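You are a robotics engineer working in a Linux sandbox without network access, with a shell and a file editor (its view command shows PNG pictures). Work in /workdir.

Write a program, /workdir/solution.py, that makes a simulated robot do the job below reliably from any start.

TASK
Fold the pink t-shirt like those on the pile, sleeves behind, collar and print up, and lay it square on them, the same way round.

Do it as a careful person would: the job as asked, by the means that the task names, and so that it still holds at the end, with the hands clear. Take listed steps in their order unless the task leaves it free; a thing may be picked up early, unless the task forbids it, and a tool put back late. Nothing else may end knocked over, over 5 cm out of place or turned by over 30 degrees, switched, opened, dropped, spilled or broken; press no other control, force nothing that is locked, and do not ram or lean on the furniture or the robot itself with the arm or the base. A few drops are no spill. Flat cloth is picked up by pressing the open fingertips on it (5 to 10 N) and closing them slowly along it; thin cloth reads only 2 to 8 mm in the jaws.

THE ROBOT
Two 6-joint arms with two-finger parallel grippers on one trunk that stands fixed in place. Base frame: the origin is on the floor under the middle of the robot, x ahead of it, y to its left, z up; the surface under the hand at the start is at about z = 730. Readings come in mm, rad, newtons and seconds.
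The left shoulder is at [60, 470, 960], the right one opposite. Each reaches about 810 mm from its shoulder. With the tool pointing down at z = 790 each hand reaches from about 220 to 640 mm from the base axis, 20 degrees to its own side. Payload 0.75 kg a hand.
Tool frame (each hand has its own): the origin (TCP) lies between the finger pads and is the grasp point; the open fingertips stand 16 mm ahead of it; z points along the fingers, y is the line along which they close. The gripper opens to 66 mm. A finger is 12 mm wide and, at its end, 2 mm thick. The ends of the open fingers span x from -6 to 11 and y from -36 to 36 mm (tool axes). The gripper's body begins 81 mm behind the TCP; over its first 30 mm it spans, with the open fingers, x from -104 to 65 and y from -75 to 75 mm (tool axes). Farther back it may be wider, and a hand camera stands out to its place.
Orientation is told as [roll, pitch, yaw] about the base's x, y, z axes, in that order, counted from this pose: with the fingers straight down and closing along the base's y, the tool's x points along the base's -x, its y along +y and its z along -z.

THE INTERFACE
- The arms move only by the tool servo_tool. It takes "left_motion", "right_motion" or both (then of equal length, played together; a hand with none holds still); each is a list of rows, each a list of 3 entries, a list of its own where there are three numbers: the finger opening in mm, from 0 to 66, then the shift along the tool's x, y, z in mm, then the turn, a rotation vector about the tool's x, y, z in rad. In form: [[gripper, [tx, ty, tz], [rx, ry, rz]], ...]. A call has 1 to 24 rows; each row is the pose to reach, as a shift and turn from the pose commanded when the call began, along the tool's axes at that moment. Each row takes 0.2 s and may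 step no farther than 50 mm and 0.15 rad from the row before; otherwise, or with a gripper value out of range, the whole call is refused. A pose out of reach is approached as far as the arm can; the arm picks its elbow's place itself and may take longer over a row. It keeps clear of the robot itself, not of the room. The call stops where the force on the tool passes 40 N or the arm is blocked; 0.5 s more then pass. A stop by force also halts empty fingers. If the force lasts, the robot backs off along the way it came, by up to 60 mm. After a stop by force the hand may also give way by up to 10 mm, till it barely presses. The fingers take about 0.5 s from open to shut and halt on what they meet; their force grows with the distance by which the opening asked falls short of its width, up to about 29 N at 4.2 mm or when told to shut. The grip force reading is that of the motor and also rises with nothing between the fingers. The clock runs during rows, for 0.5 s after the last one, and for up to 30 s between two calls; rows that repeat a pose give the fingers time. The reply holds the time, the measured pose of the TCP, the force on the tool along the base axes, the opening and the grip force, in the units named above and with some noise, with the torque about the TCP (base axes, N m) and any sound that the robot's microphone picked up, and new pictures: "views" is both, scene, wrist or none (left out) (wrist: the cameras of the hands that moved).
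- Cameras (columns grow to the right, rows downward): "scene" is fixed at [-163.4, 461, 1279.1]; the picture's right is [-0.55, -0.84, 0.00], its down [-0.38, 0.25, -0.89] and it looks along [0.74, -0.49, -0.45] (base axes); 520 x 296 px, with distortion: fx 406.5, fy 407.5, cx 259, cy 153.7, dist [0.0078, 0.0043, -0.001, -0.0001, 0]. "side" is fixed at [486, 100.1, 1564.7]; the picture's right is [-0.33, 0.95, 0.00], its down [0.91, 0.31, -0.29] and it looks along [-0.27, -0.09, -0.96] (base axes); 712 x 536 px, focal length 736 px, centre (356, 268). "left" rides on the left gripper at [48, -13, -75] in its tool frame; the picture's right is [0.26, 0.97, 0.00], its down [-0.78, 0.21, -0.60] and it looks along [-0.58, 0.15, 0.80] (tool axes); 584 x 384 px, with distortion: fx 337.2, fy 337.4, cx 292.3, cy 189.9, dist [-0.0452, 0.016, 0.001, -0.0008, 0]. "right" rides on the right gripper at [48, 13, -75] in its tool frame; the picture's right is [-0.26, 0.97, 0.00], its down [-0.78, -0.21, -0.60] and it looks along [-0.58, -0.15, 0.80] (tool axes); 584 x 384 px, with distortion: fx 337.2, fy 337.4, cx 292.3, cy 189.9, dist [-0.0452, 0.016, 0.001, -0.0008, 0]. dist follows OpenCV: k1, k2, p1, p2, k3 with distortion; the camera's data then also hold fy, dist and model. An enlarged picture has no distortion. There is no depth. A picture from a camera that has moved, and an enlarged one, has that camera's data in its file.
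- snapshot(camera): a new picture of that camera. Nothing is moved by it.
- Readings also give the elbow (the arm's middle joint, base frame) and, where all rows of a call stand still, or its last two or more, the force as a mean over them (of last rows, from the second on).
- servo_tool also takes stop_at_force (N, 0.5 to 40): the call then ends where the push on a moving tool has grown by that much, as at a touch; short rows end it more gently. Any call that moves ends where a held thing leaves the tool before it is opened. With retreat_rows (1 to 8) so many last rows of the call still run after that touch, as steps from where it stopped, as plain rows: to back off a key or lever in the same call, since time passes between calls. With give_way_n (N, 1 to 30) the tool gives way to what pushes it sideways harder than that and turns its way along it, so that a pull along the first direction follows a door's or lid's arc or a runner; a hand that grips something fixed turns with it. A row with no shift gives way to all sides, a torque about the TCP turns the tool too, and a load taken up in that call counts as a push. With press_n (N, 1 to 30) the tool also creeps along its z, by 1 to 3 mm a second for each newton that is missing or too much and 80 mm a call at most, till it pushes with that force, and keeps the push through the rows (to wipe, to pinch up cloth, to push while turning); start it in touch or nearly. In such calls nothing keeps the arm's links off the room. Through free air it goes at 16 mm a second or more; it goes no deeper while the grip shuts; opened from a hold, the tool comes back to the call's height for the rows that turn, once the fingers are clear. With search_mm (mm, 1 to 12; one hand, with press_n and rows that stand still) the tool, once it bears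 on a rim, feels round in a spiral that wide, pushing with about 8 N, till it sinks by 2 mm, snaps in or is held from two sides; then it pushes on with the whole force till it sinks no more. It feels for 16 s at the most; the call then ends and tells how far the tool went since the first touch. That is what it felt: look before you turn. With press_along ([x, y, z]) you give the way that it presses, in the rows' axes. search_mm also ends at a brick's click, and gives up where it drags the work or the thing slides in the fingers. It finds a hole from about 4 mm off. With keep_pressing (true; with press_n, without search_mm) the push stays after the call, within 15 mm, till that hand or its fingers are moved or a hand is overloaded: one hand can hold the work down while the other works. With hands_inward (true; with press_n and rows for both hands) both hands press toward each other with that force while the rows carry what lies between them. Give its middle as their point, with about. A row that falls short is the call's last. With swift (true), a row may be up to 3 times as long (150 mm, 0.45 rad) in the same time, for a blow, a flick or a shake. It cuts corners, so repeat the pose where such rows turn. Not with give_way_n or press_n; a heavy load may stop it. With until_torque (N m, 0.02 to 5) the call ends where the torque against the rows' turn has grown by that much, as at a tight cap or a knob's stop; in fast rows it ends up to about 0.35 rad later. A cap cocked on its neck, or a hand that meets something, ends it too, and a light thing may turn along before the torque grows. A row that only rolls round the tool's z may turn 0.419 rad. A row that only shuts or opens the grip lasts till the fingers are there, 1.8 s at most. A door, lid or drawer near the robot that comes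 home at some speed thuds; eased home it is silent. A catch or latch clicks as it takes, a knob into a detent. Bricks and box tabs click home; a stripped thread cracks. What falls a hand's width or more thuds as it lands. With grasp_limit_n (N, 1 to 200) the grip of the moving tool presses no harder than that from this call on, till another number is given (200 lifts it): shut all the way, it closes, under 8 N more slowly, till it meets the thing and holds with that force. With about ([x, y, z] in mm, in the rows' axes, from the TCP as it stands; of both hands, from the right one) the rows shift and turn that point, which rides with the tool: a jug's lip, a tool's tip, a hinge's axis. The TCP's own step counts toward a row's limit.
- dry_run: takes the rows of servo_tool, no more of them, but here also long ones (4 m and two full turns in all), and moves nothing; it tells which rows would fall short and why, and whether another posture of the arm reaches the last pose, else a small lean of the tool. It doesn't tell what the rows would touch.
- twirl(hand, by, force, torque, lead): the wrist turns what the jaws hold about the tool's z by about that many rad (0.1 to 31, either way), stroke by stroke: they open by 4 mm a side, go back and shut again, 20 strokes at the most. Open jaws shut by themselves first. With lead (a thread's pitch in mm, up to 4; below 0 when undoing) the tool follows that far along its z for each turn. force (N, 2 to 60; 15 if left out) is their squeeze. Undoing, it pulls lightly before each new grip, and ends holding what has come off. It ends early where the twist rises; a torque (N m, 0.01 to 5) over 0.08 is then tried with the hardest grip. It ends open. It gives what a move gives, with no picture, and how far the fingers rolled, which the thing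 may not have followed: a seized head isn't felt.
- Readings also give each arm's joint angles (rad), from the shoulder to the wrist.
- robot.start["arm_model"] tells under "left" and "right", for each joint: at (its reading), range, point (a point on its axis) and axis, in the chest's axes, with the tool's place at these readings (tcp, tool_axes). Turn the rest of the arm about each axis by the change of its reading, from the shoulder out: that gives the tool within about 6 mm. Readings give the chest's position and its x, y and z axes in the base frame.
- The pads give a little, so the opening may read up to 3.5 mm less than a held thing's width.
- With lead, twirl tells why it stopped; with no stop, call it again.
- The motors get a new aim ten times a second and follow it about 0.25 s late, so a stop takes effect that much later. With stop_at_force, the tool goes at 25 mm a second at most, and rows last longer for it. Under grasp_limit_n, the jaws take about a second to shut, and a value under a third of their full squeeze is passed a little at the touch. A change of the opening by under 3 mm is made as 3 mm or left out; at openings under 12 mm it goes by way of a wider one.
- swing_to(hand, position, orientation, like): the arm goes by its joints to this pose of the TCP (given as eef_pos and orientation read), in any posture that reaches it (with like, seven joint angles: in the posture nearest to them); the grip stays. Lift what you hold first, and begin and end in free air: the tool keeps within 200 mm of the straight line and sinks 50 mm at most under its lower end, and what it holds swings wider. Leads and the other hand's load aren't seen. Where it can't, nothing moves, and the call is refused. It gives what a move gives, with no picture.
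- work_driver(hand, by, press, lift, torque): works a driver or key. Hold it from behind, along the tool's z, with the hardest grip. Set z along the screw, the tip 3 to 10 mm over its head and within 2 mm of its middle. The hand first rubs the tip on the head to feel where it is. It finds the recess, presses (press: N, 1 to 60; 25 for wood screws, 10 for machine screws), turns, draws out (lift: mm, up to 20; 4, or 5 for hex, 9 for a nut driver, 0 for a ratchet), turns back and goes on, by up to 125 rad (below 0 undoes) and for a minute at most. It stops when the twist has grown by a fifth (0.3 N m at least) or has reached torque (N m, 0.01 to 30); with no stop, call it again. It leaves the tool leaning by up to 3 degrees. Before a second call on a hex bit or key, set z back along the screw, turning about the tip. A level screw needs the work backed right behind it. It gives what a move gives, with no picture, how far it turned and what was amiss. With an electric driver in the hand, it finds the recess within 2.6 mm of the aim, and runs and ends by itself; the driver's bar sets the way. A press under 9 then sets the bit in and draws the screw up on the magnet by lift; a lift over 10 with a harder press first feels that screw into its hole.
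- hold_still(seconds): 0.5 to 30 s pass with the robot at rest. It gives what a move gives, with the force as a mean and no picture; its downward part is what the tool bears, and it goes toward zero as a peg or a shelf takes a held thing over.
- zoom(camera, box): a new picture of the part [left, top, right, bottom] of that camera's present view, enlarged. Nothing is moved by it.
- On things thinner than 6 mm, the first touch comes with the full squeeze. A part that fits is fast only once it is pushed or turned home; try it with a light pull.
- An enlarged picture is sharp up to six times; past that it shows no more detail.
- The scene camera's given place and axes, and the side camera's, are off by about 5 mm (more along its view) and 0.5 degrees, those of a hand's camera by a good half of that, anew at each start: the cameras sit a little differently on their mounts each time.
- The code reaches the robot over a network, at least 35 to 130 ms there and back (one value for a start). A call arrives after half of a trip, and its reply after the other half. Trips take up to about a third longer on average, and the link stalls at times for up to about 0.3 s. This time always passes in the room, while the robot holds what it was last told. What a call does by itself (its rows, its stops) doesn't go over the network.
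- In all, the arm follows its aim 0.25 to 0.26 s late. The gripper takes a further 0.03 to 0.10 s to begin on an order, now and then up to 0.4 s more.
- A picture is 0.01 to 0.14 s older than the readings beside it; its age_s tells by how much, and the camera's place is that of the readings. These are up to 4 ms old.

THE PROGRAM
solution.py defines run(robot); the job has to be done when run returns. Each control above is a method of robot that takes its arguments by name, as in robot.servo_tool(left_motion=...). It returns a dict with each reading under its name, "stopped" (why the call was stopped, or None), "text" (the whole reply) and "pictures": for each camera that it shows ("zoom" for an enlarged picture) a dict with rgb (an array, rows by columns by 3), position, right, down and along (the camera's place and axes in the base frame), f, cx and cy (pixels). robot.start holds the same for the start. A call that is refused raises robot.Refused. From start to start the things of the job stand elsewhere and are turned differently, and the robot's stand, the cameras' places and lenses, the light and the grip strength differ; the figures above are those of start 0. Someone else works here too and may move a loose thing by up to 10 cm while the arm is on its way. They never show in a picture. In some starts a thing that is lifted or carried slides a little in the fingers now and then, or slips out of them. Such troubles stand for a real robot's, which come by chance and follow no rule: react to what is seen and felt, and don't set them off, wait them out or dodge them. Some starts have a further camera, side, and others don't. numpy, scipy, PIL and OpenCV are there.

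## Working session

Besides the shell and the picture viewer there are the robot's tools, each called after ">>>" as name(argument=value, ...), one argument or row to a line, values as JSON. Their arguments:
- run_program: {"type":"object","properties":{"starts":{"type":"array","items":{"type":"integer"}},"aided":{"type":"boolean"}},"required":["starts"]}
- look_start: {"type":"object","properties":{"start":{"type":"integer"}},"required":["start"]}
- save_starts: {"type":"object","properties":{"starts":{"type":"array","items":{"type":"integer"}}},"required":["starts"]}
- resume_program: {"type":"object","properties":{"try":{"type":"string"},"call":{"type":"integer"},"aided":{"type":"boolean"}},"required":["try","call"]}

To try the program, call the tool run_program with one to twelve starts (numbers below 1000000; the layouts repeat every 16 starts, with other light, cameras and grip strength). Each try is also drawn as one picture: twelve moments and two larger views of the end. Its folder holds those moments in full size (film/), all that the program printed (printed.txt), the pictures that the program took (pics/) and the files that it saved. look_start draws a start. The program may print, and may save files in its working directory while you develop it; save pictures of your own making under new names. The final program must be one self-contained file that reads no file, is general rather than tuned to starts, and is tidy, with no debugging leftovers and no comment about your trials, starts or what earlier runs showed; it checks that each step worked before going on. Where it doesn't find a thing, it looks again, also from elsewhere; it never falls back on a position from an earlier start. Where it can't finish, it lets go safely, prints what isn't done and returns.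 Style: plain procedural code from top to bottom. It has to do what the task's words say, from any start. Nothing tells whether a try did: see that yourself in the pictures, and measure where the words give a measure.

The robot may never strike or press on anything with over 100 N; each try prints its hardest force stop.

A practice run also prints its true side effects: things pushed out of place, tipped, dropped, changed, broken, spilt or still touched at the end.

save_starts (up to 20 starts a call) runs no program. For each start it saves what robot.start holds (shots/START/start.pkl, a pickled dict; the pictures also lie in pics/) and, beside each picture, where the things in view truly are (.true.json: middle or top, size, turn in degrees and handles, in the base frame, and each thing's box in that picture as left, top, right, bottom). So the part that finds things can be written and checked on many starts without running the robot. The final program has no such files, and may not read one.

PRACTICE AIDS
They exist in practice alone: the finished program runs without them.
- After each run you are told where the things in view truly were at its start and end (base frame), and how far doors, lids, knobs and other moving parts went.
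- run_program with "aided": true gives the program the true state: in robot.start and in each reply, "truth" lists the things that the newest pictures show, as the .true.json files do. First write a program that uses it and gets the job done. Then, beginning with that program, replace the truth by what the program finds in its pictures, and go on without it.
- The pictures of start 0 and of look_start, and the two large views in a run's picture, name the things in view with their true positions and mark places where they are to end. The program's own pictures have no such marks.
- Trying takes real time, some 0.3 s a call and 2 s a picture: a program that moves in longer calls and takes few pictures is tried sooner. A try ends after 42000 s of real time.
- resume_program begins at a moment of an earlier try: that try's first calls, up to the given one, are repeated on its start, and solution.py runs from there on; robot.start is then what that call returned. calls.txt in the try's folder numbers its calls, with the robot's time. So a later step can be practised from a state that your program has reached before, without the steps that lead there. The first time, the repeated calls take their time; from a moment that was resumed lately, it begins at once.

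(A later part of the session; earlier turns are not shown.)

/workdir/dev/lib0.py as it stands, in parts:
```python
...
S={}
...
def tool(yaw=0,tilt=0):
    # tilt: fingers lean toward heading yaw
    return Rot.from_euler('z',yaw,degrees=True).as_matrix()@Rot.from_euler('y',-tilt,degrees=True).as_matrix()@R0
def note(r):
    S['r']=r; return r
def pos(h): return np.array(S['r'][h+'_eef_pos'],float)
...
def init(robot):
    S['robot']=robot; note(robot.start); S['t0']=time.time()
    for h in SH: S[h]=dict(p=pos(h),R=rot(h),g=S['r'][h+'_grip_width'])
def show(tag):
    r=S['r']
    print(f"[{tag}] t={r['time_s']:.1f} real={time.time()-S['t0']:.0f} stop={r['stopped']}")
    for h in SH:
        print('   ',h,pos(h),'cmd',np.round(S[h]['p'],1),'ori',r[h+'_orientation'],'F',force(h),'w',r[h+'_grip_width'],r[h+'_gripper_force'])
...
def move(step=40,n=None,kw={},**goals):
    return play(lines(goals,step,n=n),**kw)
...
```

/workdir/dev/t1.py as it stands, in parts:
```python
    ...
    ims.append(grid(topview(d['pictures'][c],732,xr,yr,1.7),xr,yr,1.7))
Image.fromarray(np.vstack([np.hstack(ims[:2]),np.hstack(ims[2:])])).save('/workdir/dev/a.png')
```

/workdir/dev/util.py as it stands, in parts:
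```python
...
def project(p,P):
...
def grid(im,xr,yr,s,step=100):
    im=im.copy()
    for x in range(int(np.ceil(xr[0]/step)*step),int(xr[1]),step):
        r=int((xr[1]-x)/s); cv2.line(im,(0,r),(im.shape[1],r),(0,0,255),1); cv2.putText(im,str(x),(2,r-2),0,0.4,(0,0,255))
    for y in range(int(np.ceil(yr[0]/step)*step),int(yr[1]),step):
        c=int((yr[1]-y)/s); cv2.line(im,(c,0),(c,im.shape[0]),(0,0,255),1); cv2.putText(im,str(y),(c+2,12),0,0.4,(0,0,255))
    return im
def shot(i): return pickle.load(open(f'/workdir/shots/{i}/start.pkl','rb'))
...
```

View /workdir/runs/003_start2/film.png

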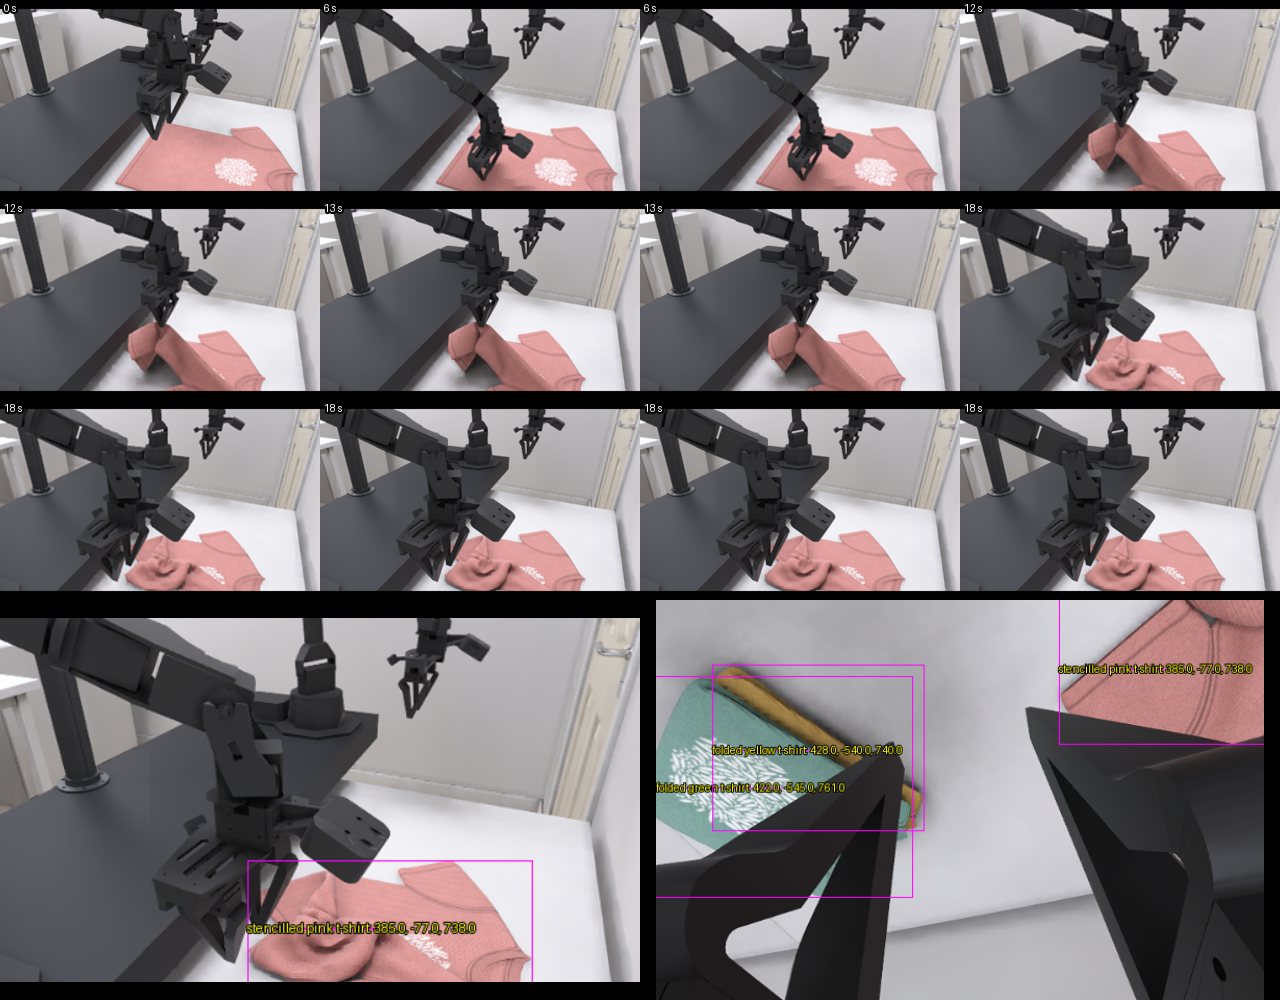

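```bash
cd /workdir; cat > dev/mont.py <<'E'
import sys,glob,os,numpy as np,cv2
from PIL import Image
# mont.py run cols width [filters...]
run=sys.argv[1]; cols=int(sys.argv[2]); W=int(sys.argv[3]); flt=sys.argv[4:]
d=glob.glob(f'/workdir/runs/{run}*')[0]
fs=sorted(glob.glob(d+'/pics/*.png'))
def ok(f):
    b=os.path.basename(f)[:-4]; n=int(b.split('_')[0]); names=[x for x in flt if x[0].isalpha()]; rs=[x for x in flt if x[0].isdigit()]
    a=not names or any(b.endswith(x) for x in names)
    c=not rs or any(int(r.split('-')[0])<=n<=int(r.split('-')[-1]) for r in rs)
    return a and c and (n>0 or rs)
fs=[f for f in fs if ok(f)]
H=int(W*0.7); ims=[]
for f in fs:
    im=np.array(Image.open(f).convert('RGB')); s=min(W/im.shape[1],H/im.shape[0])
    im=cv2.resize(im,None,fx=s,fy=s,interpolation=cv2.INTER_AREA if s<1 else cv2.INTER_CUBIC)[:H,:W]
    c=np.zeros((H,W,3),np.uint8); c[:im.shape[0],:im.shape[1]]=im
    cv2.putText(c,os.path.basename(f)[:-4],(3,14),0,0.5,(255,255,0),1); ims.append(c)
while len(ims)%cols: ims.append(np.zeros((H,W,3),np.uint8))
Image.fromarray(np.vstack([np.hstack(ims[i:i+cols]) for i in range(0,len(ims),cols)])).save('/workdir/dev/a.png')
print(len(fs))
E
python3 dev/mont.py 003 3 560 8-23
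```

```text
9
```

View /workdir/dev/a.png

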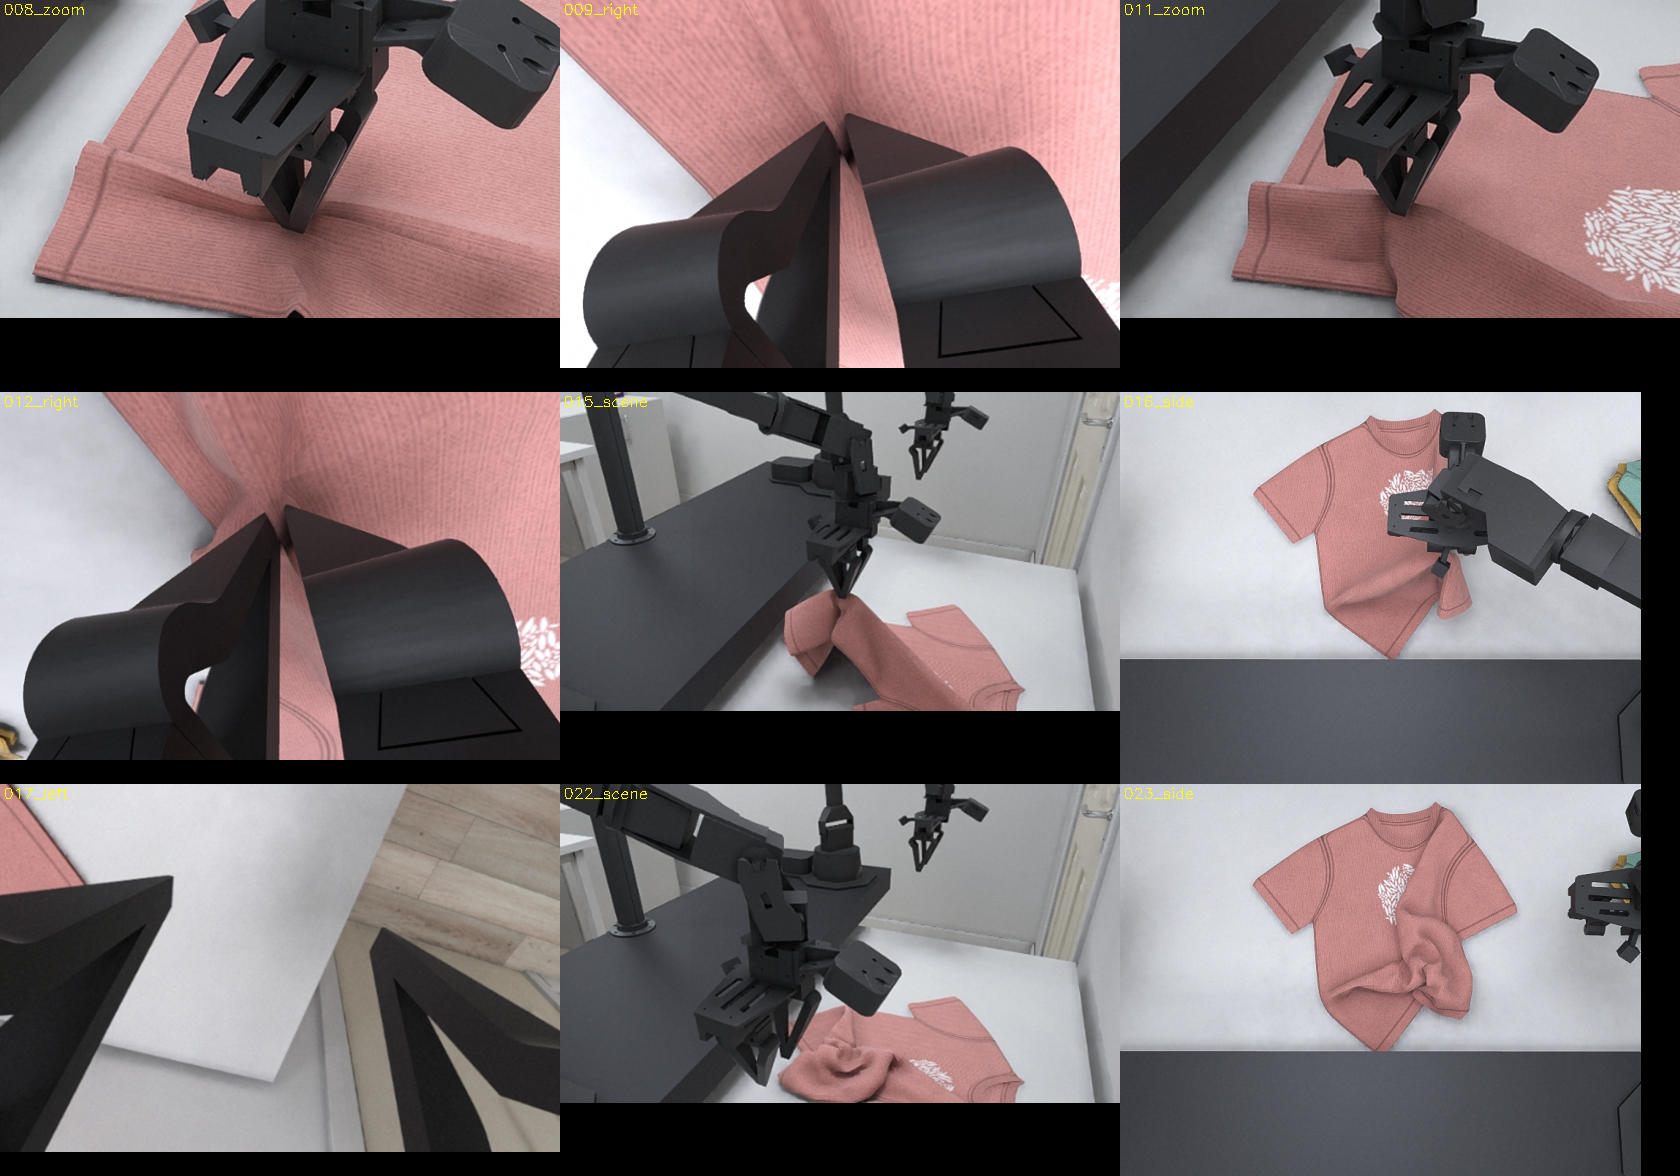

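>>> run_program(
  starts=[2,3],
  aided=true,
)

```text
start 2: the program ran to its end; ended at 24 s after 22 calls; force stops 1, the hardest at 63 N; side effects: none; picture: runs/004_start2/film.png
truly, at the start (base frame, mm): stencilled pink t-shirt middle [446.0, -35.0, 732.0], its own corners (two of the hem, then the upper outer ends) [[213.0, 130.0, 732.0], [216.0, -203.0, 732.0], [563.0, -286.0, 733.0], [559.0, 218.0, 733.0]], the middle of its top edge [649.0, -33.0, 732.0], 100% lying open; folded green t-shirt middle [422.0, -545.0, 761.0], turned -60.0 degrees; folded yellow t-shirt middle [428.0, -540.0, 740.0], turned -62.0 degrees
truly, at the end (base frame, mm): stencilled pink t-shirt middle [543.0, 88.0, 732.0], its own corners (two of the hem, then the upper outer ends) [[285.0, 167.0, 732.0], [397.0, -143.0, 732.0], [689.0, -71.0, 669.0], [617.0, 160.0, 731.0]], the middle of its top edge [696.0, 190.0, 701.0], 76% lying open; door lever middle [722.0, 662.0, 1021.0], turned to -0.0 degrees (shut 0.0, open 40.0)
truly, parts that move: door lever turns from 0 (shut) to 40 (open) degrees: -0 at the start, -0 to -0 on the way, -0 at the end
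] F [ 0.4 -0.4 -2.8] w 0.0 24.1
[hang] t=17.1 real=195 stop=None
    left [605.4 109.1 937.8] cmd [ 560.  195. 1115.] ori [-0.019, -0.525, 0.229] F [-3.5  1.3  0.2] w 3.8 6.5
    right [266.5 -37.7 961.3] cmd [ 560.  -197.8 1114.8] ori [-0.012, -0.065, 0.429] F [3. 8. 0.] w 0.0 24.3
    TRUE {'centre': [511.0, 30.0, 769.0], 'top_z': 923.0, 'own_corners': [[281.0, 165.0, 732.0], [333.0, -161.0, 732.0], [699.0, -120.0, 720.0], [590.0, 165.0, 781.0]], 'lies_open': 0.71, 'neck': [656.0, 98.0, 832.0]}
[half] t=19.4 real=217 stop=None
    left [652.4 237.2 811.3] cmd [440. 195. 965.] ori [-0.049, -0.528, 0.255] F [ 1.4 -0.2  1.6] w 3.8 6.3
    right [204.7  61.3 815. ] cmd [ 440.  -197.8  964.8] ori [-0.016, -0.071, 0.44] F [-0.8 -9.8  0.5] w 0.0 24.2
    TRUE {'centre': [539.0, 82.0, 736.0], 'top_z': 797.0, 'own_corners': [[282.0, 166.0, 732.0], [390.0, -146.0, 732.0], [686.0, -77.0, 674.0], [616.0, 159.0, 731.0]], 'lies_open': 0.75, 'neck': [685.0, 184.0, 722.0]}
[half] t=20.3 real=226 stop=None
    left [654.3 248.5 797.8] cmd [330. 195. 855.] ori [-0.05, -0.531, 0.246] F [-1.7 -0.9  2.5] w 3.8 6.4
    right [200.5  69.6 807. ] cmd [ 330.  -197.8  854.8] ori [-0.014, -0.075, 0.438] F [-1.4 -9.5  0.2] w 0.0 23.9
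    TRUE {'centre': [543.0, 87.0, 734.0], 'top_z': 784.0, 'own_corners': [[285.0, 167.0, 732.0], [397.0, -143.0, 732.0], [686.0, -70.0, 668.0], [617.0, 160.0, 731.0]], 'lies_open': 0.74, 'neck': [688.0, 192.0, 713.0]}
[down] t=21.2 real=240 stop=None
    left [656.4 250.7 788.7] cmd [225. 195. 755.] ori [-0.056, -0.544, 0.219] F [-8.3 -2.6  6.4] w 3.8 6.1
    right [200.7  70.1 806.5] cmd [ 225.  -197.8  754.8] ori [-0.016, -0.075, 0.438] F [-1.3 -9.5  1.2] w 0.0 23.9
STOPPED stopped in row 6 (left hand): the force on the tool passed its limit at 63 N (the readings are from after the stop); the commanded pose is now the measured one
[away] t=24.2 real=260 stop=stopped in row 6 (left hand): the force on the tool passed its limit at 63 N (the readings are from after the stop); the commanded pose is now the measured one
    left [643.3 264.6 862.8] cmd [643.3 264.6 862.8] ori [0.059, -0.455, 0.087] F [-11.9   4.    0.2] w 29.8 0.0
    right [177.   39.1 889.8] cmd [177.   39.1 889.8] ori [-0.023, -0.042, 0.248] F [-2.4 -7.2 -0.9] w 29.9 0.0
    TRUE {'centre': [543.0, 88.0, 732.0], 'top_z': 757.0, 'own_corners': [[285.0, 167.0, 732.0], [397.0, -143.0, 732.0], [689.0, -71.0, 669.0], [617.0, 160.0, 731.0]], 'lies_open': 0.76, 'neck': [696.0, 190.0, 701.0]}

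start 3: the program ran to its end; ended at 21 s after 22 calls; force stops 1, the hardest at 119 N; side effects: none; picture: runs/004_start3/film.png
truly, at the start (base frame, mm): stencilled pink t-shirt middle [424.0, 12.0, 732.0], its own corners (two of the hem, then the upper outer ends) [[192.0, 177.0, 732.0], [193.0, -156.0, 732.0], [540.0, -240.0, 733.0], [537.0, 265.0, 733.0]], the middle of its top edge [627.0, 13.0, 732.0], 100% lying open; folded green t-shirt middle [439.0, -446.0, 761.0], turned -109.0 degrees; folded yellow t-shirt middle [449.0, -443.0, 740.0], turned -112.0 degrees
truly, at the end (base frame, mm): stencilled pink t-shirt middle [531.0, 130.0, 735.0], its own corners (two of the hem, then the upper outer ends) [[293.0, 216.0, 732.0], [380.0, -97.0, 732.0], [691.0, -27.0, 685.0], [598.0, 271.0, 731.0]], the middle of its top edge [694.0, 233.0, 724.0], 76% lying open
6.7 -1.1] w 0.0 24.7
[hang] t=13.2 real=104 stop=None
    left [598.1 126.7 950.9] cmd [ 560.  195. 1115.] ori [-0.005, -0.485, 0.302] F [-4.9  3.2  0.4] w 2.6 33.0
    right [262.3 -31.4 951. ] cmd [ 560.  -197.8 1114.8] ori [-0.005, -0.07, 0.442] F [ 3.3  8.6 -0.6] w 0.0 24.7
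    TRUE {'centre': [499.0, 62.0, 778.0], 'top_z': 937.0, 'own_corners': [[291.0, 214.0, 732.0], [310.0, -113.0, 732.0], [680.0, -95.0, 732.0], [577.0, 197.0, 805.0]], 'lies_open': 0.69, 'neck': [645.0, 119.0, 845.0]}
[half] t=15.3 real=127 stop=None
    left [630.4 258.6 814.6] cmd [440. 195. 965.] ori [-0.026, -0.48, 0.323] F [ 4.9 -2.1  0.2] w 2.6 32.9
    right [198.1  64.1 808.8] cmd [ 440.  -197.8  964.8] ori [-0.009, -0.073, 0.447] F [-1.9 -8.8  1.2] w 0.0 25.2
    TRUE {'centre': [520.0, 108.0, 740.0], 'top_z': 804.0, 'own_corners': [[297.0, 217.0, 732.0], [350.0, -104.0, 732.0], [691.0, -59.0, 710.0], [595.0, 246.0, 731.0]], 'lies_open': 0.76, 'neck': [681.0, 205.0, 740.0]}
[half] t=16.1 real=139 stop=None
    left [633.5 277.4 801.8] cmd [330. 195. 855.] ori [-0.032, -0.485, 0.325] F [ 2.  -1.  -0.1] w 2.6 33.3
    right [198.6  64.6 808.6] cmd [ 330.  -197.8  854.8] ori [-0.007, -0.075, 0.447] F [-1.2 -9.7  1.4] w 0.0 25.2
    TRUE {'centre': [524.0, 118.0, 738.0], 'top_z': 791.0, 'own_corners': [[295.0, 216.0, 732.0], [364.0, -101.0, 732.0], [689.0, -43.0, 698.0], [596.0, 257.0, 731.0]], 'lies_open': 0.75, 'neck': [683.0, 220.0, 731.0]}
[down] t=17.0 real=154 stop=None
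    left [637.7 295.6 789.9] cmd [225. 195. 755.] ori [-0.035, -0.491, 0.326] F [ 0.9 -1.2  2.1] w 2.6 33.0
    right [198.6  64.8 808.7] cmd [ 225.  -197.8  754.8] ori [-0.007, -0.075, 0.447] F [-2.1 -8.   0.8] w 0.0 25.0
STOPPED stopped in row 6 (left hand): the force on the tool passed its limit at 119 N (the readings are from after the stop); the commanded pose is now the measured one
[away] t=20.7 real=186 stop=stopped in row 6 (left hand): the force on the tool passed its limit at 119 N (the readings are from after the stop); the commanded pose is now the measured one
    left [641.8 279.  898.2] cmd [641.8 279.  898.2] ori [0.084, -0.447, 0.105] F [-9.4  1.7  2.9] w 29.6 0.0
    right [164.7  28.2 904. ] cmd [164.7  28.2 904. ] ori [-0.021, -0.031, 0.232] F [-0.9 -7.8 -1.4] w 29.9 0.0
    TRUE {'centre': [531.0, 130.0, 735.0], 'top_z': 765.0, 'own_corners': [[293.0, 216.0, 732.0], [380.0, -97.0, 732.0], [691.0, -27.0, 685.0], [598.0, 271.0, 731.0]], 'lies_open': 0.76, 'neck': [694.0, 233.0, 724.0]}
```

```bash
ls /workdir/runs
```

```text
003_start2
004_start2
004_start3
```

```bash
cd /workdir; head -30 runs/004_start2/printed.txt; cat runs/004_start2/calls.txt | tr '\n' ';'; python3 dev/mont.py 004_start2 4 480
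```

```text
[near] t=4.5 real=21 stop=None
    left [613.4  62.1 753.7] cmd [616.8  65.7 754.6] ori [0.005, -0.719, -0.214] F [-8.   6.5  3. ] w 24.0 0.1
    right [239.1  58.9 756.5] cmd [233.6  58.5 753.9] ori [0.0, -0.007, 0.002] F [0.5 0.  2.5] w 24.0 0.0
[shut left] t=12.7 real=131 stop=None
    left [619.8  57.8 752.1] cmd [616.8  65.7 742.1] ori [-0.017, -0.747, -0.204] F [-5.8  5.5  9.7] w 4.0 6.7
    right [238.3  58.  754.8] cmd [233.6  58.5 753.9] ori [-0.004, -0.007, 0.002] F [-0.8  0.1  1.6] w 24.0 0.0
[shut right] t=13.7 real=151 stop=None
    left [619.9  57.7 752.1] cmd [616.8  65.7 742.1] ori [-0.017, -0.748, -0.204] F [-4.8  4.7  7.5] w 4.0 6.5
    right [238.8  59.3 753.4] cmd [233.6  58.5 743.4] ori [0.002, -0.009, 0.002] F [ 0.5 -1.   3.2] w 24.0 0.0
L 391.5780417426267
[lift100] t=15.3 real=175 stop=None
    left [612.3  64.1 816.3] cmd [615.2  62.7 819.3] ori [0.007, -0.702, -0.212] F [ 4.2 -3.7 -3.7] w 4.0 7.0
    right [238.1  55.4 832.7] cmd [235.6  60.5 835.7] ori [-0.037, 0.005, -0.002] F [ 0.4 -0.4 -2.8] w 0.0 24.1
[hang] t=17.1 real=195 stop=None
    left [605.4 109.1 937.8] cmd [ 560.  195. 1115.] ori [-0.019, -0.525, 0.229] F [-3.5  1.3  0.2] w 3.8 6.5
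    right [266.5 -37.7 961.3] cmd [ 560.  -197.8 1114.8] ori [-0.012, -0.065, 0.429] F [3. 8. 0.] w 0.0 24.3
    TRUE {'centre': [511.0, 30.0, 769.0], 'top_z': 923.0, 'own_corners': [[281.0, 165.0, 732.0], [333.0, -161.0, 732.0], [699.0, -120.0, 720.0], [590.0, 165.0, 781.0]], 'lies_open': 0.71, 'neck': [656.0, 98.0, 832.0]}
[half] t=19.4 real=217 stop=None
    left [652.4 237.2 811.3] cmd [440. 195. 965.] ori [-0.049, -0.528, 0.255] F [ 1.4 -0.2  1.6] w 3.8 6.3
    right [204.7  61.3 815. ] cmd [ 440.  -197.8  964.8] ori [-0.016, -0.071, 0.44] F [-0.8 -9.8  0.5] w 0.0 24.2
    TRUE {'centre': [539.0, 82.0, 736.0], 'top_z': 797.0, 'own_corners': [[282.0, 166.0, 732.0], [390.0, -146.0, 732.0], [686.0, -77.0, 674.0], [616.0, 159.0, 731.0]], 'lies_open': 0.75, 'neck': [685.0, 184.0, 722.0]}
[half] t=20.3 real=226 stop=None
    left [654.3 248.5 797.8] cmd [330. 195. 855.] ori [-0.05, -0.531, 0.246] F [-1.7 -0.9  2.5] w 3.8 6.4
    right [200.5  69.6 807. ] cmd [ 330.  -197.8  854.8] ori [-0.014, -0.075, 0.438] F [-1.4 -9.5  0.2] w 0.0 23.9
    TRUE {'centre': [543.0, 87.0, 734.0], 'top_z': 784.0, 'own_corners': [[285.0, 167.0, 732.0], [397.0, -143.0, 732.0], [686.0, -70.0, 668.0], [617.0, 160.0, 731.0]], 'lies_open': 0.74, 'neck': [688.0, 192.0, 713.0]}
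[down] t=21.2 real=240 stop=None
    left [656.4 250.7 788.7] cmd [225. 195. 755.] ori [-0.056, -0.544, 0.219] F [-8.3 -2.6  6.4] w 3.8 6.1
    right [200.7  70.1 806.5] cmd [ 225.  -197.8  754.8] ori [-0.016, -0.075, 0.438] F [-1.3 -9.5  1.2] w 0.0 23.9
STOPPED stopped in row 6 (left hand): the force on the tool passed its limit at 63 N (the readings are from after the stop); the commanded pose is now the measured one
[away] t=24.2 real=260 stop=stopped in row 6 (left hand): the force on the tool passed its limit at 63 N (the readings are from after the stop); the commanded pose is now the measured one
1 2.4 s servo_tool;2 3.5 s servo_tool;3 4.5 s servo_tool;4 12.7 s servo_tool;5 13.7 s servo_tool;6 15.3 s servo_tool;7 15.4 s snapshot;8 15.4 s snapshot;9 17.1 s servo_tool;10 17.2 s snapshot;11 17.3 s snapshot;12 19.4 s servo_tool;13 19.4 s snapshot;14 19.5 s snapshot;15 20.3 s servo_tool;16 20.3 s snapshot;17 20.4 s snapshot;18 21.2 s servo_tool;19 22.6 s servo_tool;20 24.2 s servo_tool;21 24.2 s snapshot;22 24.3 s snapshot;10
```

View /workdir/dev/a.png

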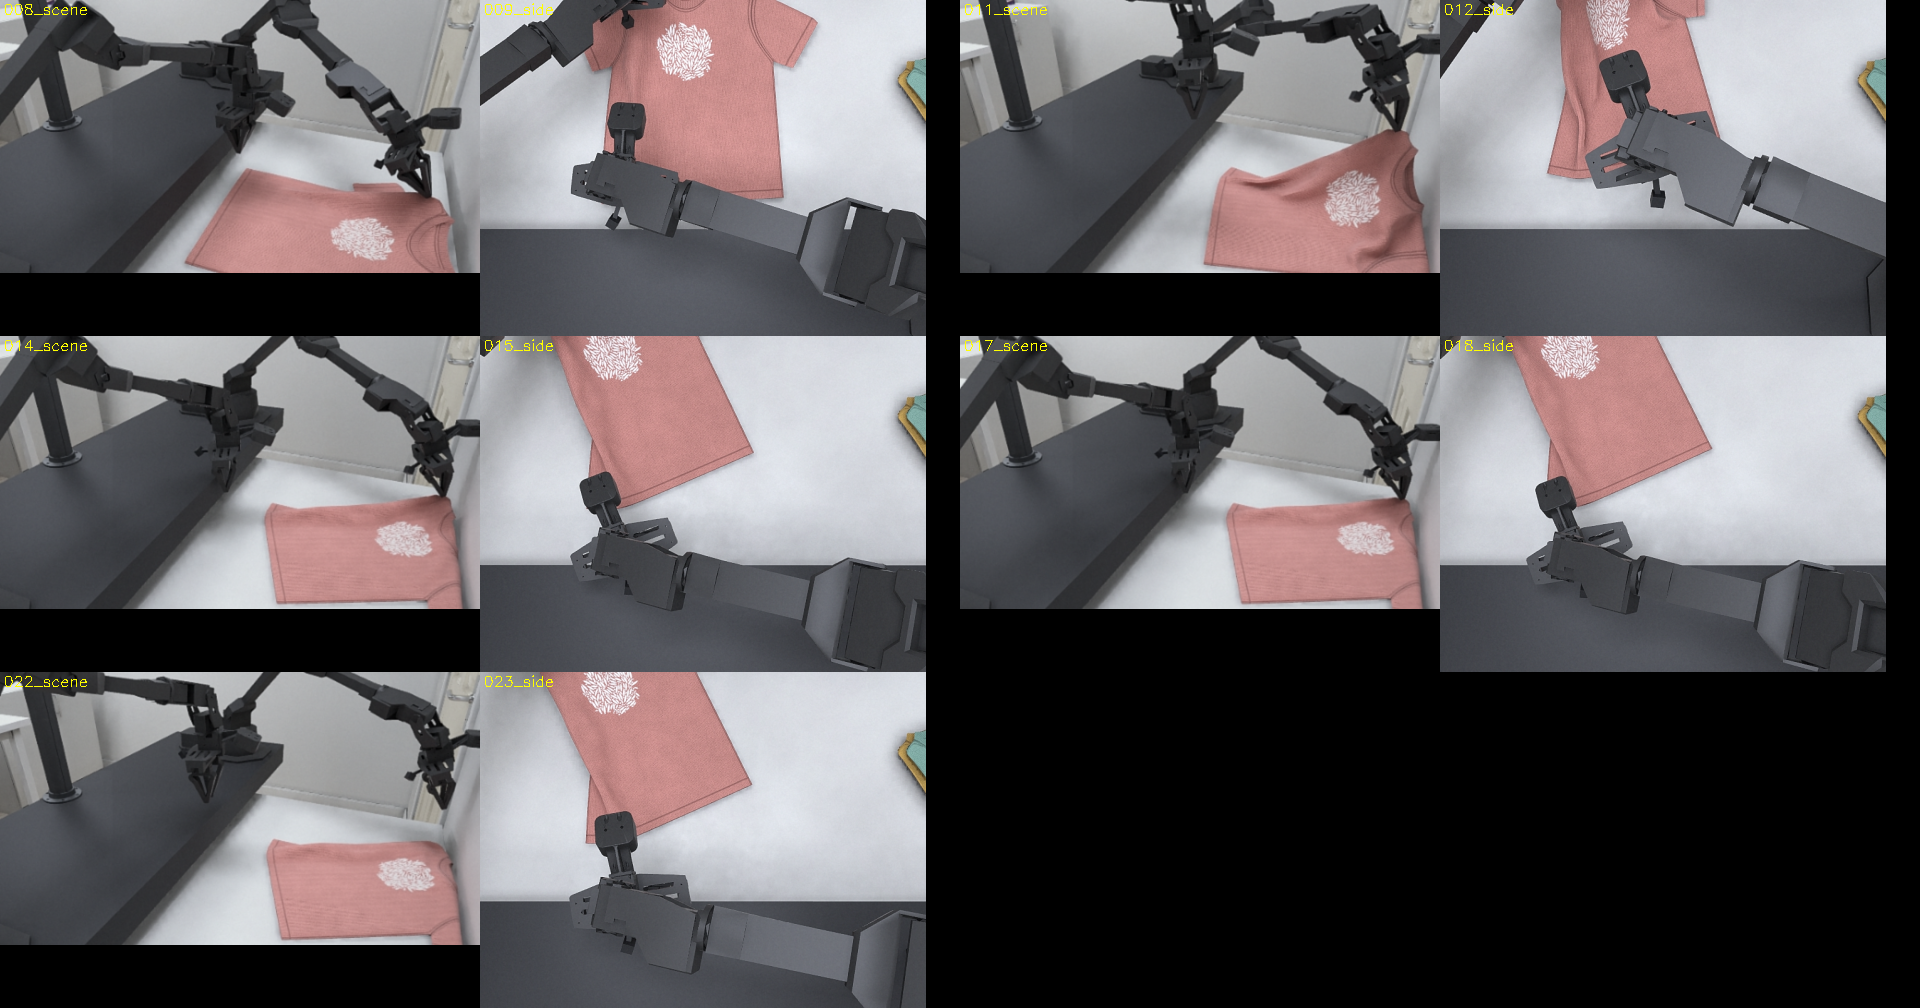

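```bash
cd /workdir; cat > dev/e3.py <<'E'
def extra(r):
    return [l for l in r['text'].split('\n') if not l.startswith(('time_s','left_','right_','chest'))]
def dry(**goals):
    args={}
    for h,gs in goals.items():
        c=S[h]
        args[h+'_motion']=[[30.,(c['R'].T@(p-c['p'])).tolist(),Rot.from_matrix(c['R'].T@R).as_rotvec().tolist()] for p,R,g in gs]
    r=S['robot'].dry_run(**args); print('   ',r['text'][:900].replace('\n',' | '), [k for k in r if k not in S['r']])
def run(robot):
    init(robot)
    move(left=([330,430,950],tool(0,0),66),right=([330,-330,900],tool(0,0),36)); show('above'); print(extra(S['r']))
    for x,y,yaw,tilt in [(260,-100,0,0),(250,-100,0,0),(240,-100,0,0),(220,-100,0,-20),(200,-100,0,-30),(190,-100,0,-40),(270,-100,90,0),(255,-100,90,0),(240,-100,90,0),(450,0,0,0),(600,0,40,45),(650,0,40,50),(400,-100,45,55),(400,-100,45,65),(400,-470,-90,0),(400,-470,170,0)]:
        print(x,y,yaw,tilt); R=tool(yaw,tilt); dry(right=[G([330,-200,850],tool(yaw/2,0)),G([x+30,y,780],R),G([x,y,731],R)])
    for d in (200,170,150,130):
        print('pair',d); dry(left=[G([400,200,800],tool()),G([400,d/2,740],tool())],right=[G([400,-200,800],tool()),G([400,-d/2,740],tool())])
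    for d,t in ((150,10),(150,25),(100,25),(60,35)):
        print('pair',d,t); dry(left=[G([400,200,800],tool(-45)),G([400,d/2,740],tool(-90,t))],right=[G([400,-200,800],tool(45)),G([400,-d/2,740],tool(90,t))])
    move(right=([300,-330,790],)); show('x')
    move(step=10,right=([200,-330,790],)); show('into platform'); print(S['r']['text']); print(S['r'].keys())
    S['right']['p']=pos('right')
    move(step=10,right=([300,-330,790],)); show('back'); print(extra(S['r']))
    move(right=([300,-330,1000],)); show('up')
    move(right=([300,230,1000],)); show('far'); print(extra(S['r']))
    r=robot.servo_tool(right_motion=[[30,[0,0,0],[0,0,0]]]); note(r); show('stay'); print(extra(S['r']))
E
cat dev/lib0.py dev/e3.py > solution.py
```

```text
(no output)
```

>>> run_program(
  starts=[9],
  aided=true,
)

```text
start 9: the program ran to its end; ended at 17 s after 31 calls; force stops 0; side effects: none; picture: runs/005_start9/film.png
truly, at the start (base frame, mm): stencilled pink t-shirt middle [440.0, 121.0, 732.0], its own corners (two of the hem, then the upper outer ends) [[242.0, 326.0, 732.0], [183.0, -2.0, 732.0], [508.0, -148.0, 733.0], [598.0, 349.0, 733.0]], the middle of its top edge [640.0, 85.0, 732.0], 100% lying open
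truly, at the end (base frame, mm): stencilled pink t-shirt middle [440.0, 121.0, 732.0], its own corners (two of the hem, then the upper outer ends) [[242.0, 326.0, 732.0], [183.0, -2.0, 732.0], [508.0, -148.0, 733.0], [598.0, 349.0, 733.0]], the middle of its top edge [640.0, 85.0, 732.0], 100% lying open
s: [331.4, 429.0, 949.1]
left_orientation: [0.0, 0.005, 0.003]
left_ft_force: [3.0, -1.3, -0.1]
left_moment: [0.04, 0.02, 0.04]
left_grip_width: 66.0
left_gripper_force: 0.0
left_joint angles: [0.148, -0.197, 0.0, 2.169, 0.002, 1.176, 0.15]
left_elbow: [59.0, 470.1, 1265.8]
right_eef_pos: [202.2, -327.3, 790.8]
right_orientation: [0.01, 0.002, -0.002]
right_ft_force: [3.5, 2.1, -2.3]
right_moment: [-0.03, 0.08, 0.07]
right_grip_width: 36.0
right_gripper_force: 0.0
right_joint angles: [0.778, 0.023, 0.0, 2.656, 0.019, 0.459, 0.761]
right_elbow: [107.1, -423.0, 1258.9]
right joints allow a turn about the tool's z of: [0.0, 0.0]
chest position: [-0.0, -0.1, 960.0]
chest axes: [[1.0, 0.0, 0.0], [0.0, 1.0, 0.0], [0.0, 0.0, 1.0]]
dict_keys(['stopped', 'text', 'time_s', 'left_eef_pos', 'left_orientation', 'left_ft_force', 'left_moment', 'left_grip_width', 'left_gripper_force', 'left_joint angles', 'left_elbow', 'right_eef_pos', 'right_orientation', 'right_ft_force', 'right_moment', 'right_grip_width', 'right_gripper_force', 'right_joint angles', 'right_elbow', "right joints allow a turn about the tool's z of", 'chest position', 'chest axes', 'truth', 'pictures'])
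[back] t=11.4 real=15 stop=None
    left [331.2 429.1 949.1] cmd [330. 430. 950.] ori [0.0, 0.005, 0.003] F [ 2.6 -2.1 -0.4] w 66.0 0.0
    right [ 295.1 -329.9  791.7] cmd [ 300. -330.  790.] ori [0.012, 0.002, 0.002] F [-3.8 -1.2  1.5] w 36.0 0.0
["right joints allow a turn about the tool's z of: [2.443, -3.491]"]
[up] t=13.3 real=18 stop=None
    left [331.1 429.2 949. ] cmd [330. 430. 950.] ori [0.0, 0.005, 0.003] F [ 2.8 -2.  -0.3] w 66.0 0.1
    right [ 293.2 -333.6  992.2] cmd [ 300. -330. 1000.] ori [0.007, 0.017, 0.005] F [-1.   0.9 -3.6] w 36.0 0.0
[far] t=16.2 real=21 stop=None
    left [330.8 429.4 949.1] cmd [330. 430. 950.] ori [0.0, 0.005, 0.003] F [ 2.7 -0.7 -0.9] w 66.0 0.1
    right [297.2  32.1 997.4] cmd [ 300.  230. 1000.] ori [-0.007, 0.005, 0.003] F [-2.1 -4.1 -0.2] w 36.0 0.0
['right hand out of reach, approached as far as the arm can: row 10 (row 10: the arm is stretched; short by 35.0 mm and 0.0 rad)', "right joints allow a turn about the tool's z of: [1.92, -4.189]"]
[stay] t=17.1 real=22 stop=None
    left [330.8 429.4 949.1] cmd [330. 430. 950.] ori [0.0, 0.005, 0.003] F [ 2.6 -1.3 -0.1] w 66.0 0.0
    right [298.7  34.9 988.8] cmd [ 300.  230. 1000.] ori [-0.008, 0.004, -0.002] F [ 3.   6.7 -1.1] w 30.0 0.1
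["right joints allow a turn about the tool's z of: [1.92, -4.189]"]
```

```bash
cat /workdir/runs/005*/printed.txt | cut -c1-700
```

```text
[above] t=2.2 real=3 stop=None
    left [332.3 428.7 949.7] cmd [330. 430. 950.] ori [0.0, 0.005, 0.003] F [ 4.5 -0.7  0.3] w 66.0 0.0
    right [ 330.4 -325.6  898.4] cmd [ 330. -330.  900.] ori [0.007, 0.009, -0.002] F [ 4.9  2.1 -0.5] w 36.0 0.0
["left joints allow a turn about the tool's z of: [3.142, -2.793]", "right joints allow a turn about the tool's z of: [2.443, -3.491]"]
260 -100 0 0
    every row is in reach ['every row is in reach']
250 -100 0 0
    every row is in reach ['every row is in reach']
240 -100 0 0
    every row is in reach ['every row is in reach']
220 -100 0 -20
    every row is in reach ['every row is in reach']
200 -100 0 -30
    every row is in reach ['every row is in reach']
190 -100 0 -40
    every row is in reach ['every row is in reach']
270 -100 90 0
    every row is in reach ['every row is in reach']
255 -100 90 0
    every row is in reach ['every row is in reach']
240 -100 90 0
    right hand would fall short: row 3 (row 3: the arm would meet the robot's body; short by 9.0 mm and 0.0 rad; no clear posture reaches the last pose from here; it does with the tool turned by [-0.192, 0.192, 0.0] rad about the base axes) ['right hand would fall short']
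450 0 0 0
    right hand would fall short: row 2, 3 (row 2: joint 2 at its end (1 is at the shoulder); short by 31.0 mm and 0.0 rad; no clear posture reaches the last pose from here; it does with the tool turned by [0.192, -0.192, 0.0] rad about the base axes) ['right hand would fall short']
600 0 40 45
    every row is in reach ['every row is in reach']
650 0 40 50
    right hand would fall short: row 2, 3 (row 2: joint 2 at its end (1 is at the shoulder); short by 29.0 mm and 0.07 rad; no clear posture reaches the last pose from here) ['right hand would fall short']
400 -100 45 55
    right hand would fall short: row 2, 3 (row 2: the arm can't take that pose from this posture; short by 55.0 mm and 0.384 rad; another posture of the arm reaches the last pose) ['right hand would fall short']
400 -100 45 65
    right hand would fall short: row 2, 3 (row 2: the arm can't take that pose from this posture; short by 72.0 mm and 0.576 rad; another posture of the arm reaches the last pose) ['right hand would fall short']
400 -470 -90 0
    every row is in reach ['every row is in reach']
400 -470 170 0
    every row is in reach ['every row is in reach']
pair 200
    every row is in reach ['every row is in reach']
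pair 170
    every row is in reach ['every row is in reach']
pair 150
    every row is in reach ['every row is in reach']
pair 130
    every row is in reach ['every row is in reach']
pair 150 10
    every row is in reach ['every row is in reach']
pair 150 25
    every row is in reach ['every row is in reach']
pair 100 25
    every row is in reach ['every row is in reach']
pair 60 35
    every row is in reach ['every row is in reach']
[x] t=6.2 real=10 stop=None
    left [331.6 428.9 949.2] cmd [330. 430. 950.] ori [0.0, 0.005, 0.003] F [ 3.3 -1.8 -0.3] w 66.0 0.1
    right [ 303.9 -328.   794.4] cmd [ 300. -330.  790.] ori [0.018, -0.005, 0.0] F [ 1.4 -0.1  2.4] w 36.0 0.1
[into platform] t=8.8 real=13 stop=None
    left [331.4 429.  949.1] cmd [330. 430. 950.] ori [0.0, 0.005, 0.003] F [ 3.  -1.3 -0.1] w 66.0 0.0
    right [ 202.2 -327.3  790.8] cmd [ 200. -330.  790.] ori [0.01, 0.002, -0.002] F [ 3.5  2.1 -2.3] w 36.0 0.0
time_s: 8.8
left_eef_pos: [331.4, 429.0, 949.1]
left_orientation: [0.0, 0.005, 0.003]
left_ft_force: [3.0, -1.3, -0.1]
left_moment: [0.04, 0.02, 0.04]
left_grip_width: 66.0
left_gripper_force: 0.0
left_joint angles: [0.148, -0.197, 0.0, 2.169, 0.002, 1.176, 0.15]
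left_elbow: [59.0, 470.1, 1265.8]
right_eef_pos: [202.2, -327.3, 790.8]
right_orientation: [0.01, 0.002, -0.002]
right_ft_force: [3.5, 2.1, -2.3]
right_moment: [-0.03, 0.08, 0.07]
right_grip_width: 36.0
right_gripper_force: 0.0
right_joint angles: [0.778, 0.023, 0.0, 2.656, 0.019, 0.459, 0.761]
right_elbow: [107.1, -423.0, 1258.9]
right joints allow a turn about the tool's z of: [0.0, 0.0]
chest position: [-0.0, -0.1, 960.0]
chest axes: [[1.0, 0.0, 0.0], [0.0, 1.0, 0.0], [0.0, 0.0, 1.0]]
dict_keys(['stopped', 'text', 'time_s', 'left_eef_pos', 'left_orientation', 'left_ft_force', 'left_moment', 'left_grip_width', 'left_gripper_force', 'left_joint angles', 'left_elbow', 'right_eef_pos', 'right_orientation', 'right_ft_force', 'right_moment', 'right_grip_width', 'right_gripper_force', 'right_joint angles', 'right_elbow', "right joints allow a turn about the tool's z of", 'chest position', 'chest axes', 'truth', 'pictures'])
[back] t=11.4 real=15 stop=None
    left [331.2 429.1 949.1] cmd [330. 430. 950.] ori [0.0, 0.005, 0.003] F [ 2.6 -2.1 -0.4] w 66.0 0.0
    right [ 295.1 -329.9  791.7] cmd [ 300. -330.  790.] ori [0.012, 0.002, 0.002] F [-3.8 -1.2  1.5] w 36.0 0.0
["right joints allow a turn about the tool's z of: [2.443, -3.491]"]
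[up] t=13.3 real=18 stop=None
    left [331.1 429.2 949. ] cmd [330. 430. 950.] ori [0.0, 0.005, 0.003] F [ 2.8 -2.  -0.3] w 66.0 0.1
    right [ 293.2 -333.6  992.2] cmd [ 300. -330. 1000.] ori [0.007, 0.017, 0.005] F [-1.   0.9 -3.6] w 36.0 0.0
[far] t=16.2 real=21 stop=None
    left [330.8 429.4 949.1] cmd [330. 430. 950.] ori [0.0, 0.005, 0.003] F [ 2.7 -0.7 -0.9] w 66.0 0.1
    right [297.2  32.1 997.4] cmd [ 300.  230. 1000.] ori [-0.007, 0.005, 0.003] F [-2.1 -4.1 -0.2] w 36.0 0.0
['right hand out of reach, approached as far as the arm can: row 10 (row 10: the arm is stretched; short by 35.0 mm and 0.0 rad)', "right joints allow a turn about the tool's z of: [1.92, -4.189]"]
[stay] t=17.1 real=22 stop=None
    left [330.8 429.4 949.1] cmd [330. 430. 950.] ori [0.0, 0.005, 0.003] F [ 2.6 -1.3 -0.1] w 66.0 0.0
    right [298.7  34.9 988.8] cmd [ 300.  230. 1000.] ori [-0.008, 0.004, -0.002] F [ 3.   6.7 -1.1] w 30.0 0.1
["right joints allow a turn about the tool's z of: [1.92, -4.189]"]
```

```bash
cd /workdir/dev; cat > t3.py <<'E'
from util import *
import glob
def truth(i):
    th={}
    for f in glob.glob(f'/workdir/shots/{i}/pics/*.true.json'):
        for t in json.load(open(f))['things']: th[t['name'].split()[1]]=t
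    return th
def view(p,o,eu,z,ur,vr,s):
    ev=np.array([-eu[1],eu[0]])
    U,V=np.meshgrid(np.arange(ur[1],ur[0],-s),np.arange(vr[1],vr[0],-s),indexing='ij')
    P=np.dstack([o[0]+U*eu[0]+V*ev[0],o[1]+U*eu[1]+V*ev[1],np.full_like(U,z)])
    uv=project(p,P).astype(np.float32); return cv2.remap(p['rgb'],uv[...,0],uv[...,1],cv2.INTER_CUBIC)
if __name__=='__main__':
    t=truth(5)['pink']; a,b=np.array(t['own_corners'])[:2,:2]; ev=(a-b)/np.linalg.norm(a-b); eu=np.array([ev[1],-ev[0]])
    ur,vr=(-30,480),(-280,280)
    A=grid(view(shot(5)['pictures']['side'],(a+b)/2,eu,732,ur,vr,.6),ur,vr,.6,50)
    B=[]
    for i,c in ((1,'scene'),(8,'scene'),(0,'side'),(17,'side')):
        t=truth(i)['green']; y=np.radians(t['yaw']+90); r=(-150,150)
        B.append(cv2.resize(grid(view(shot(i)['pictures'][c],t['centre'],np.array([np.cos(y),np.sin(y)]),770,r,r,.7),r,r,.7,50),(425,425)))
    Image.fromarray(np.hstack([A[:850],np.vstack([np.hstack(B[:2]),np.hstack(B[2:])])])).save('a.png')
E
python3 t3.py
```

```text
Traceback (most recent call last):
  File "/workdir/dev/t3.py", line 19, in <module>
    t=truth(i)['green']; y=np.radians(t['yaw']+90); r=(-150,150)
      ~~~~~~~~^^^^^^^^^
KeyError: 'green'
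```

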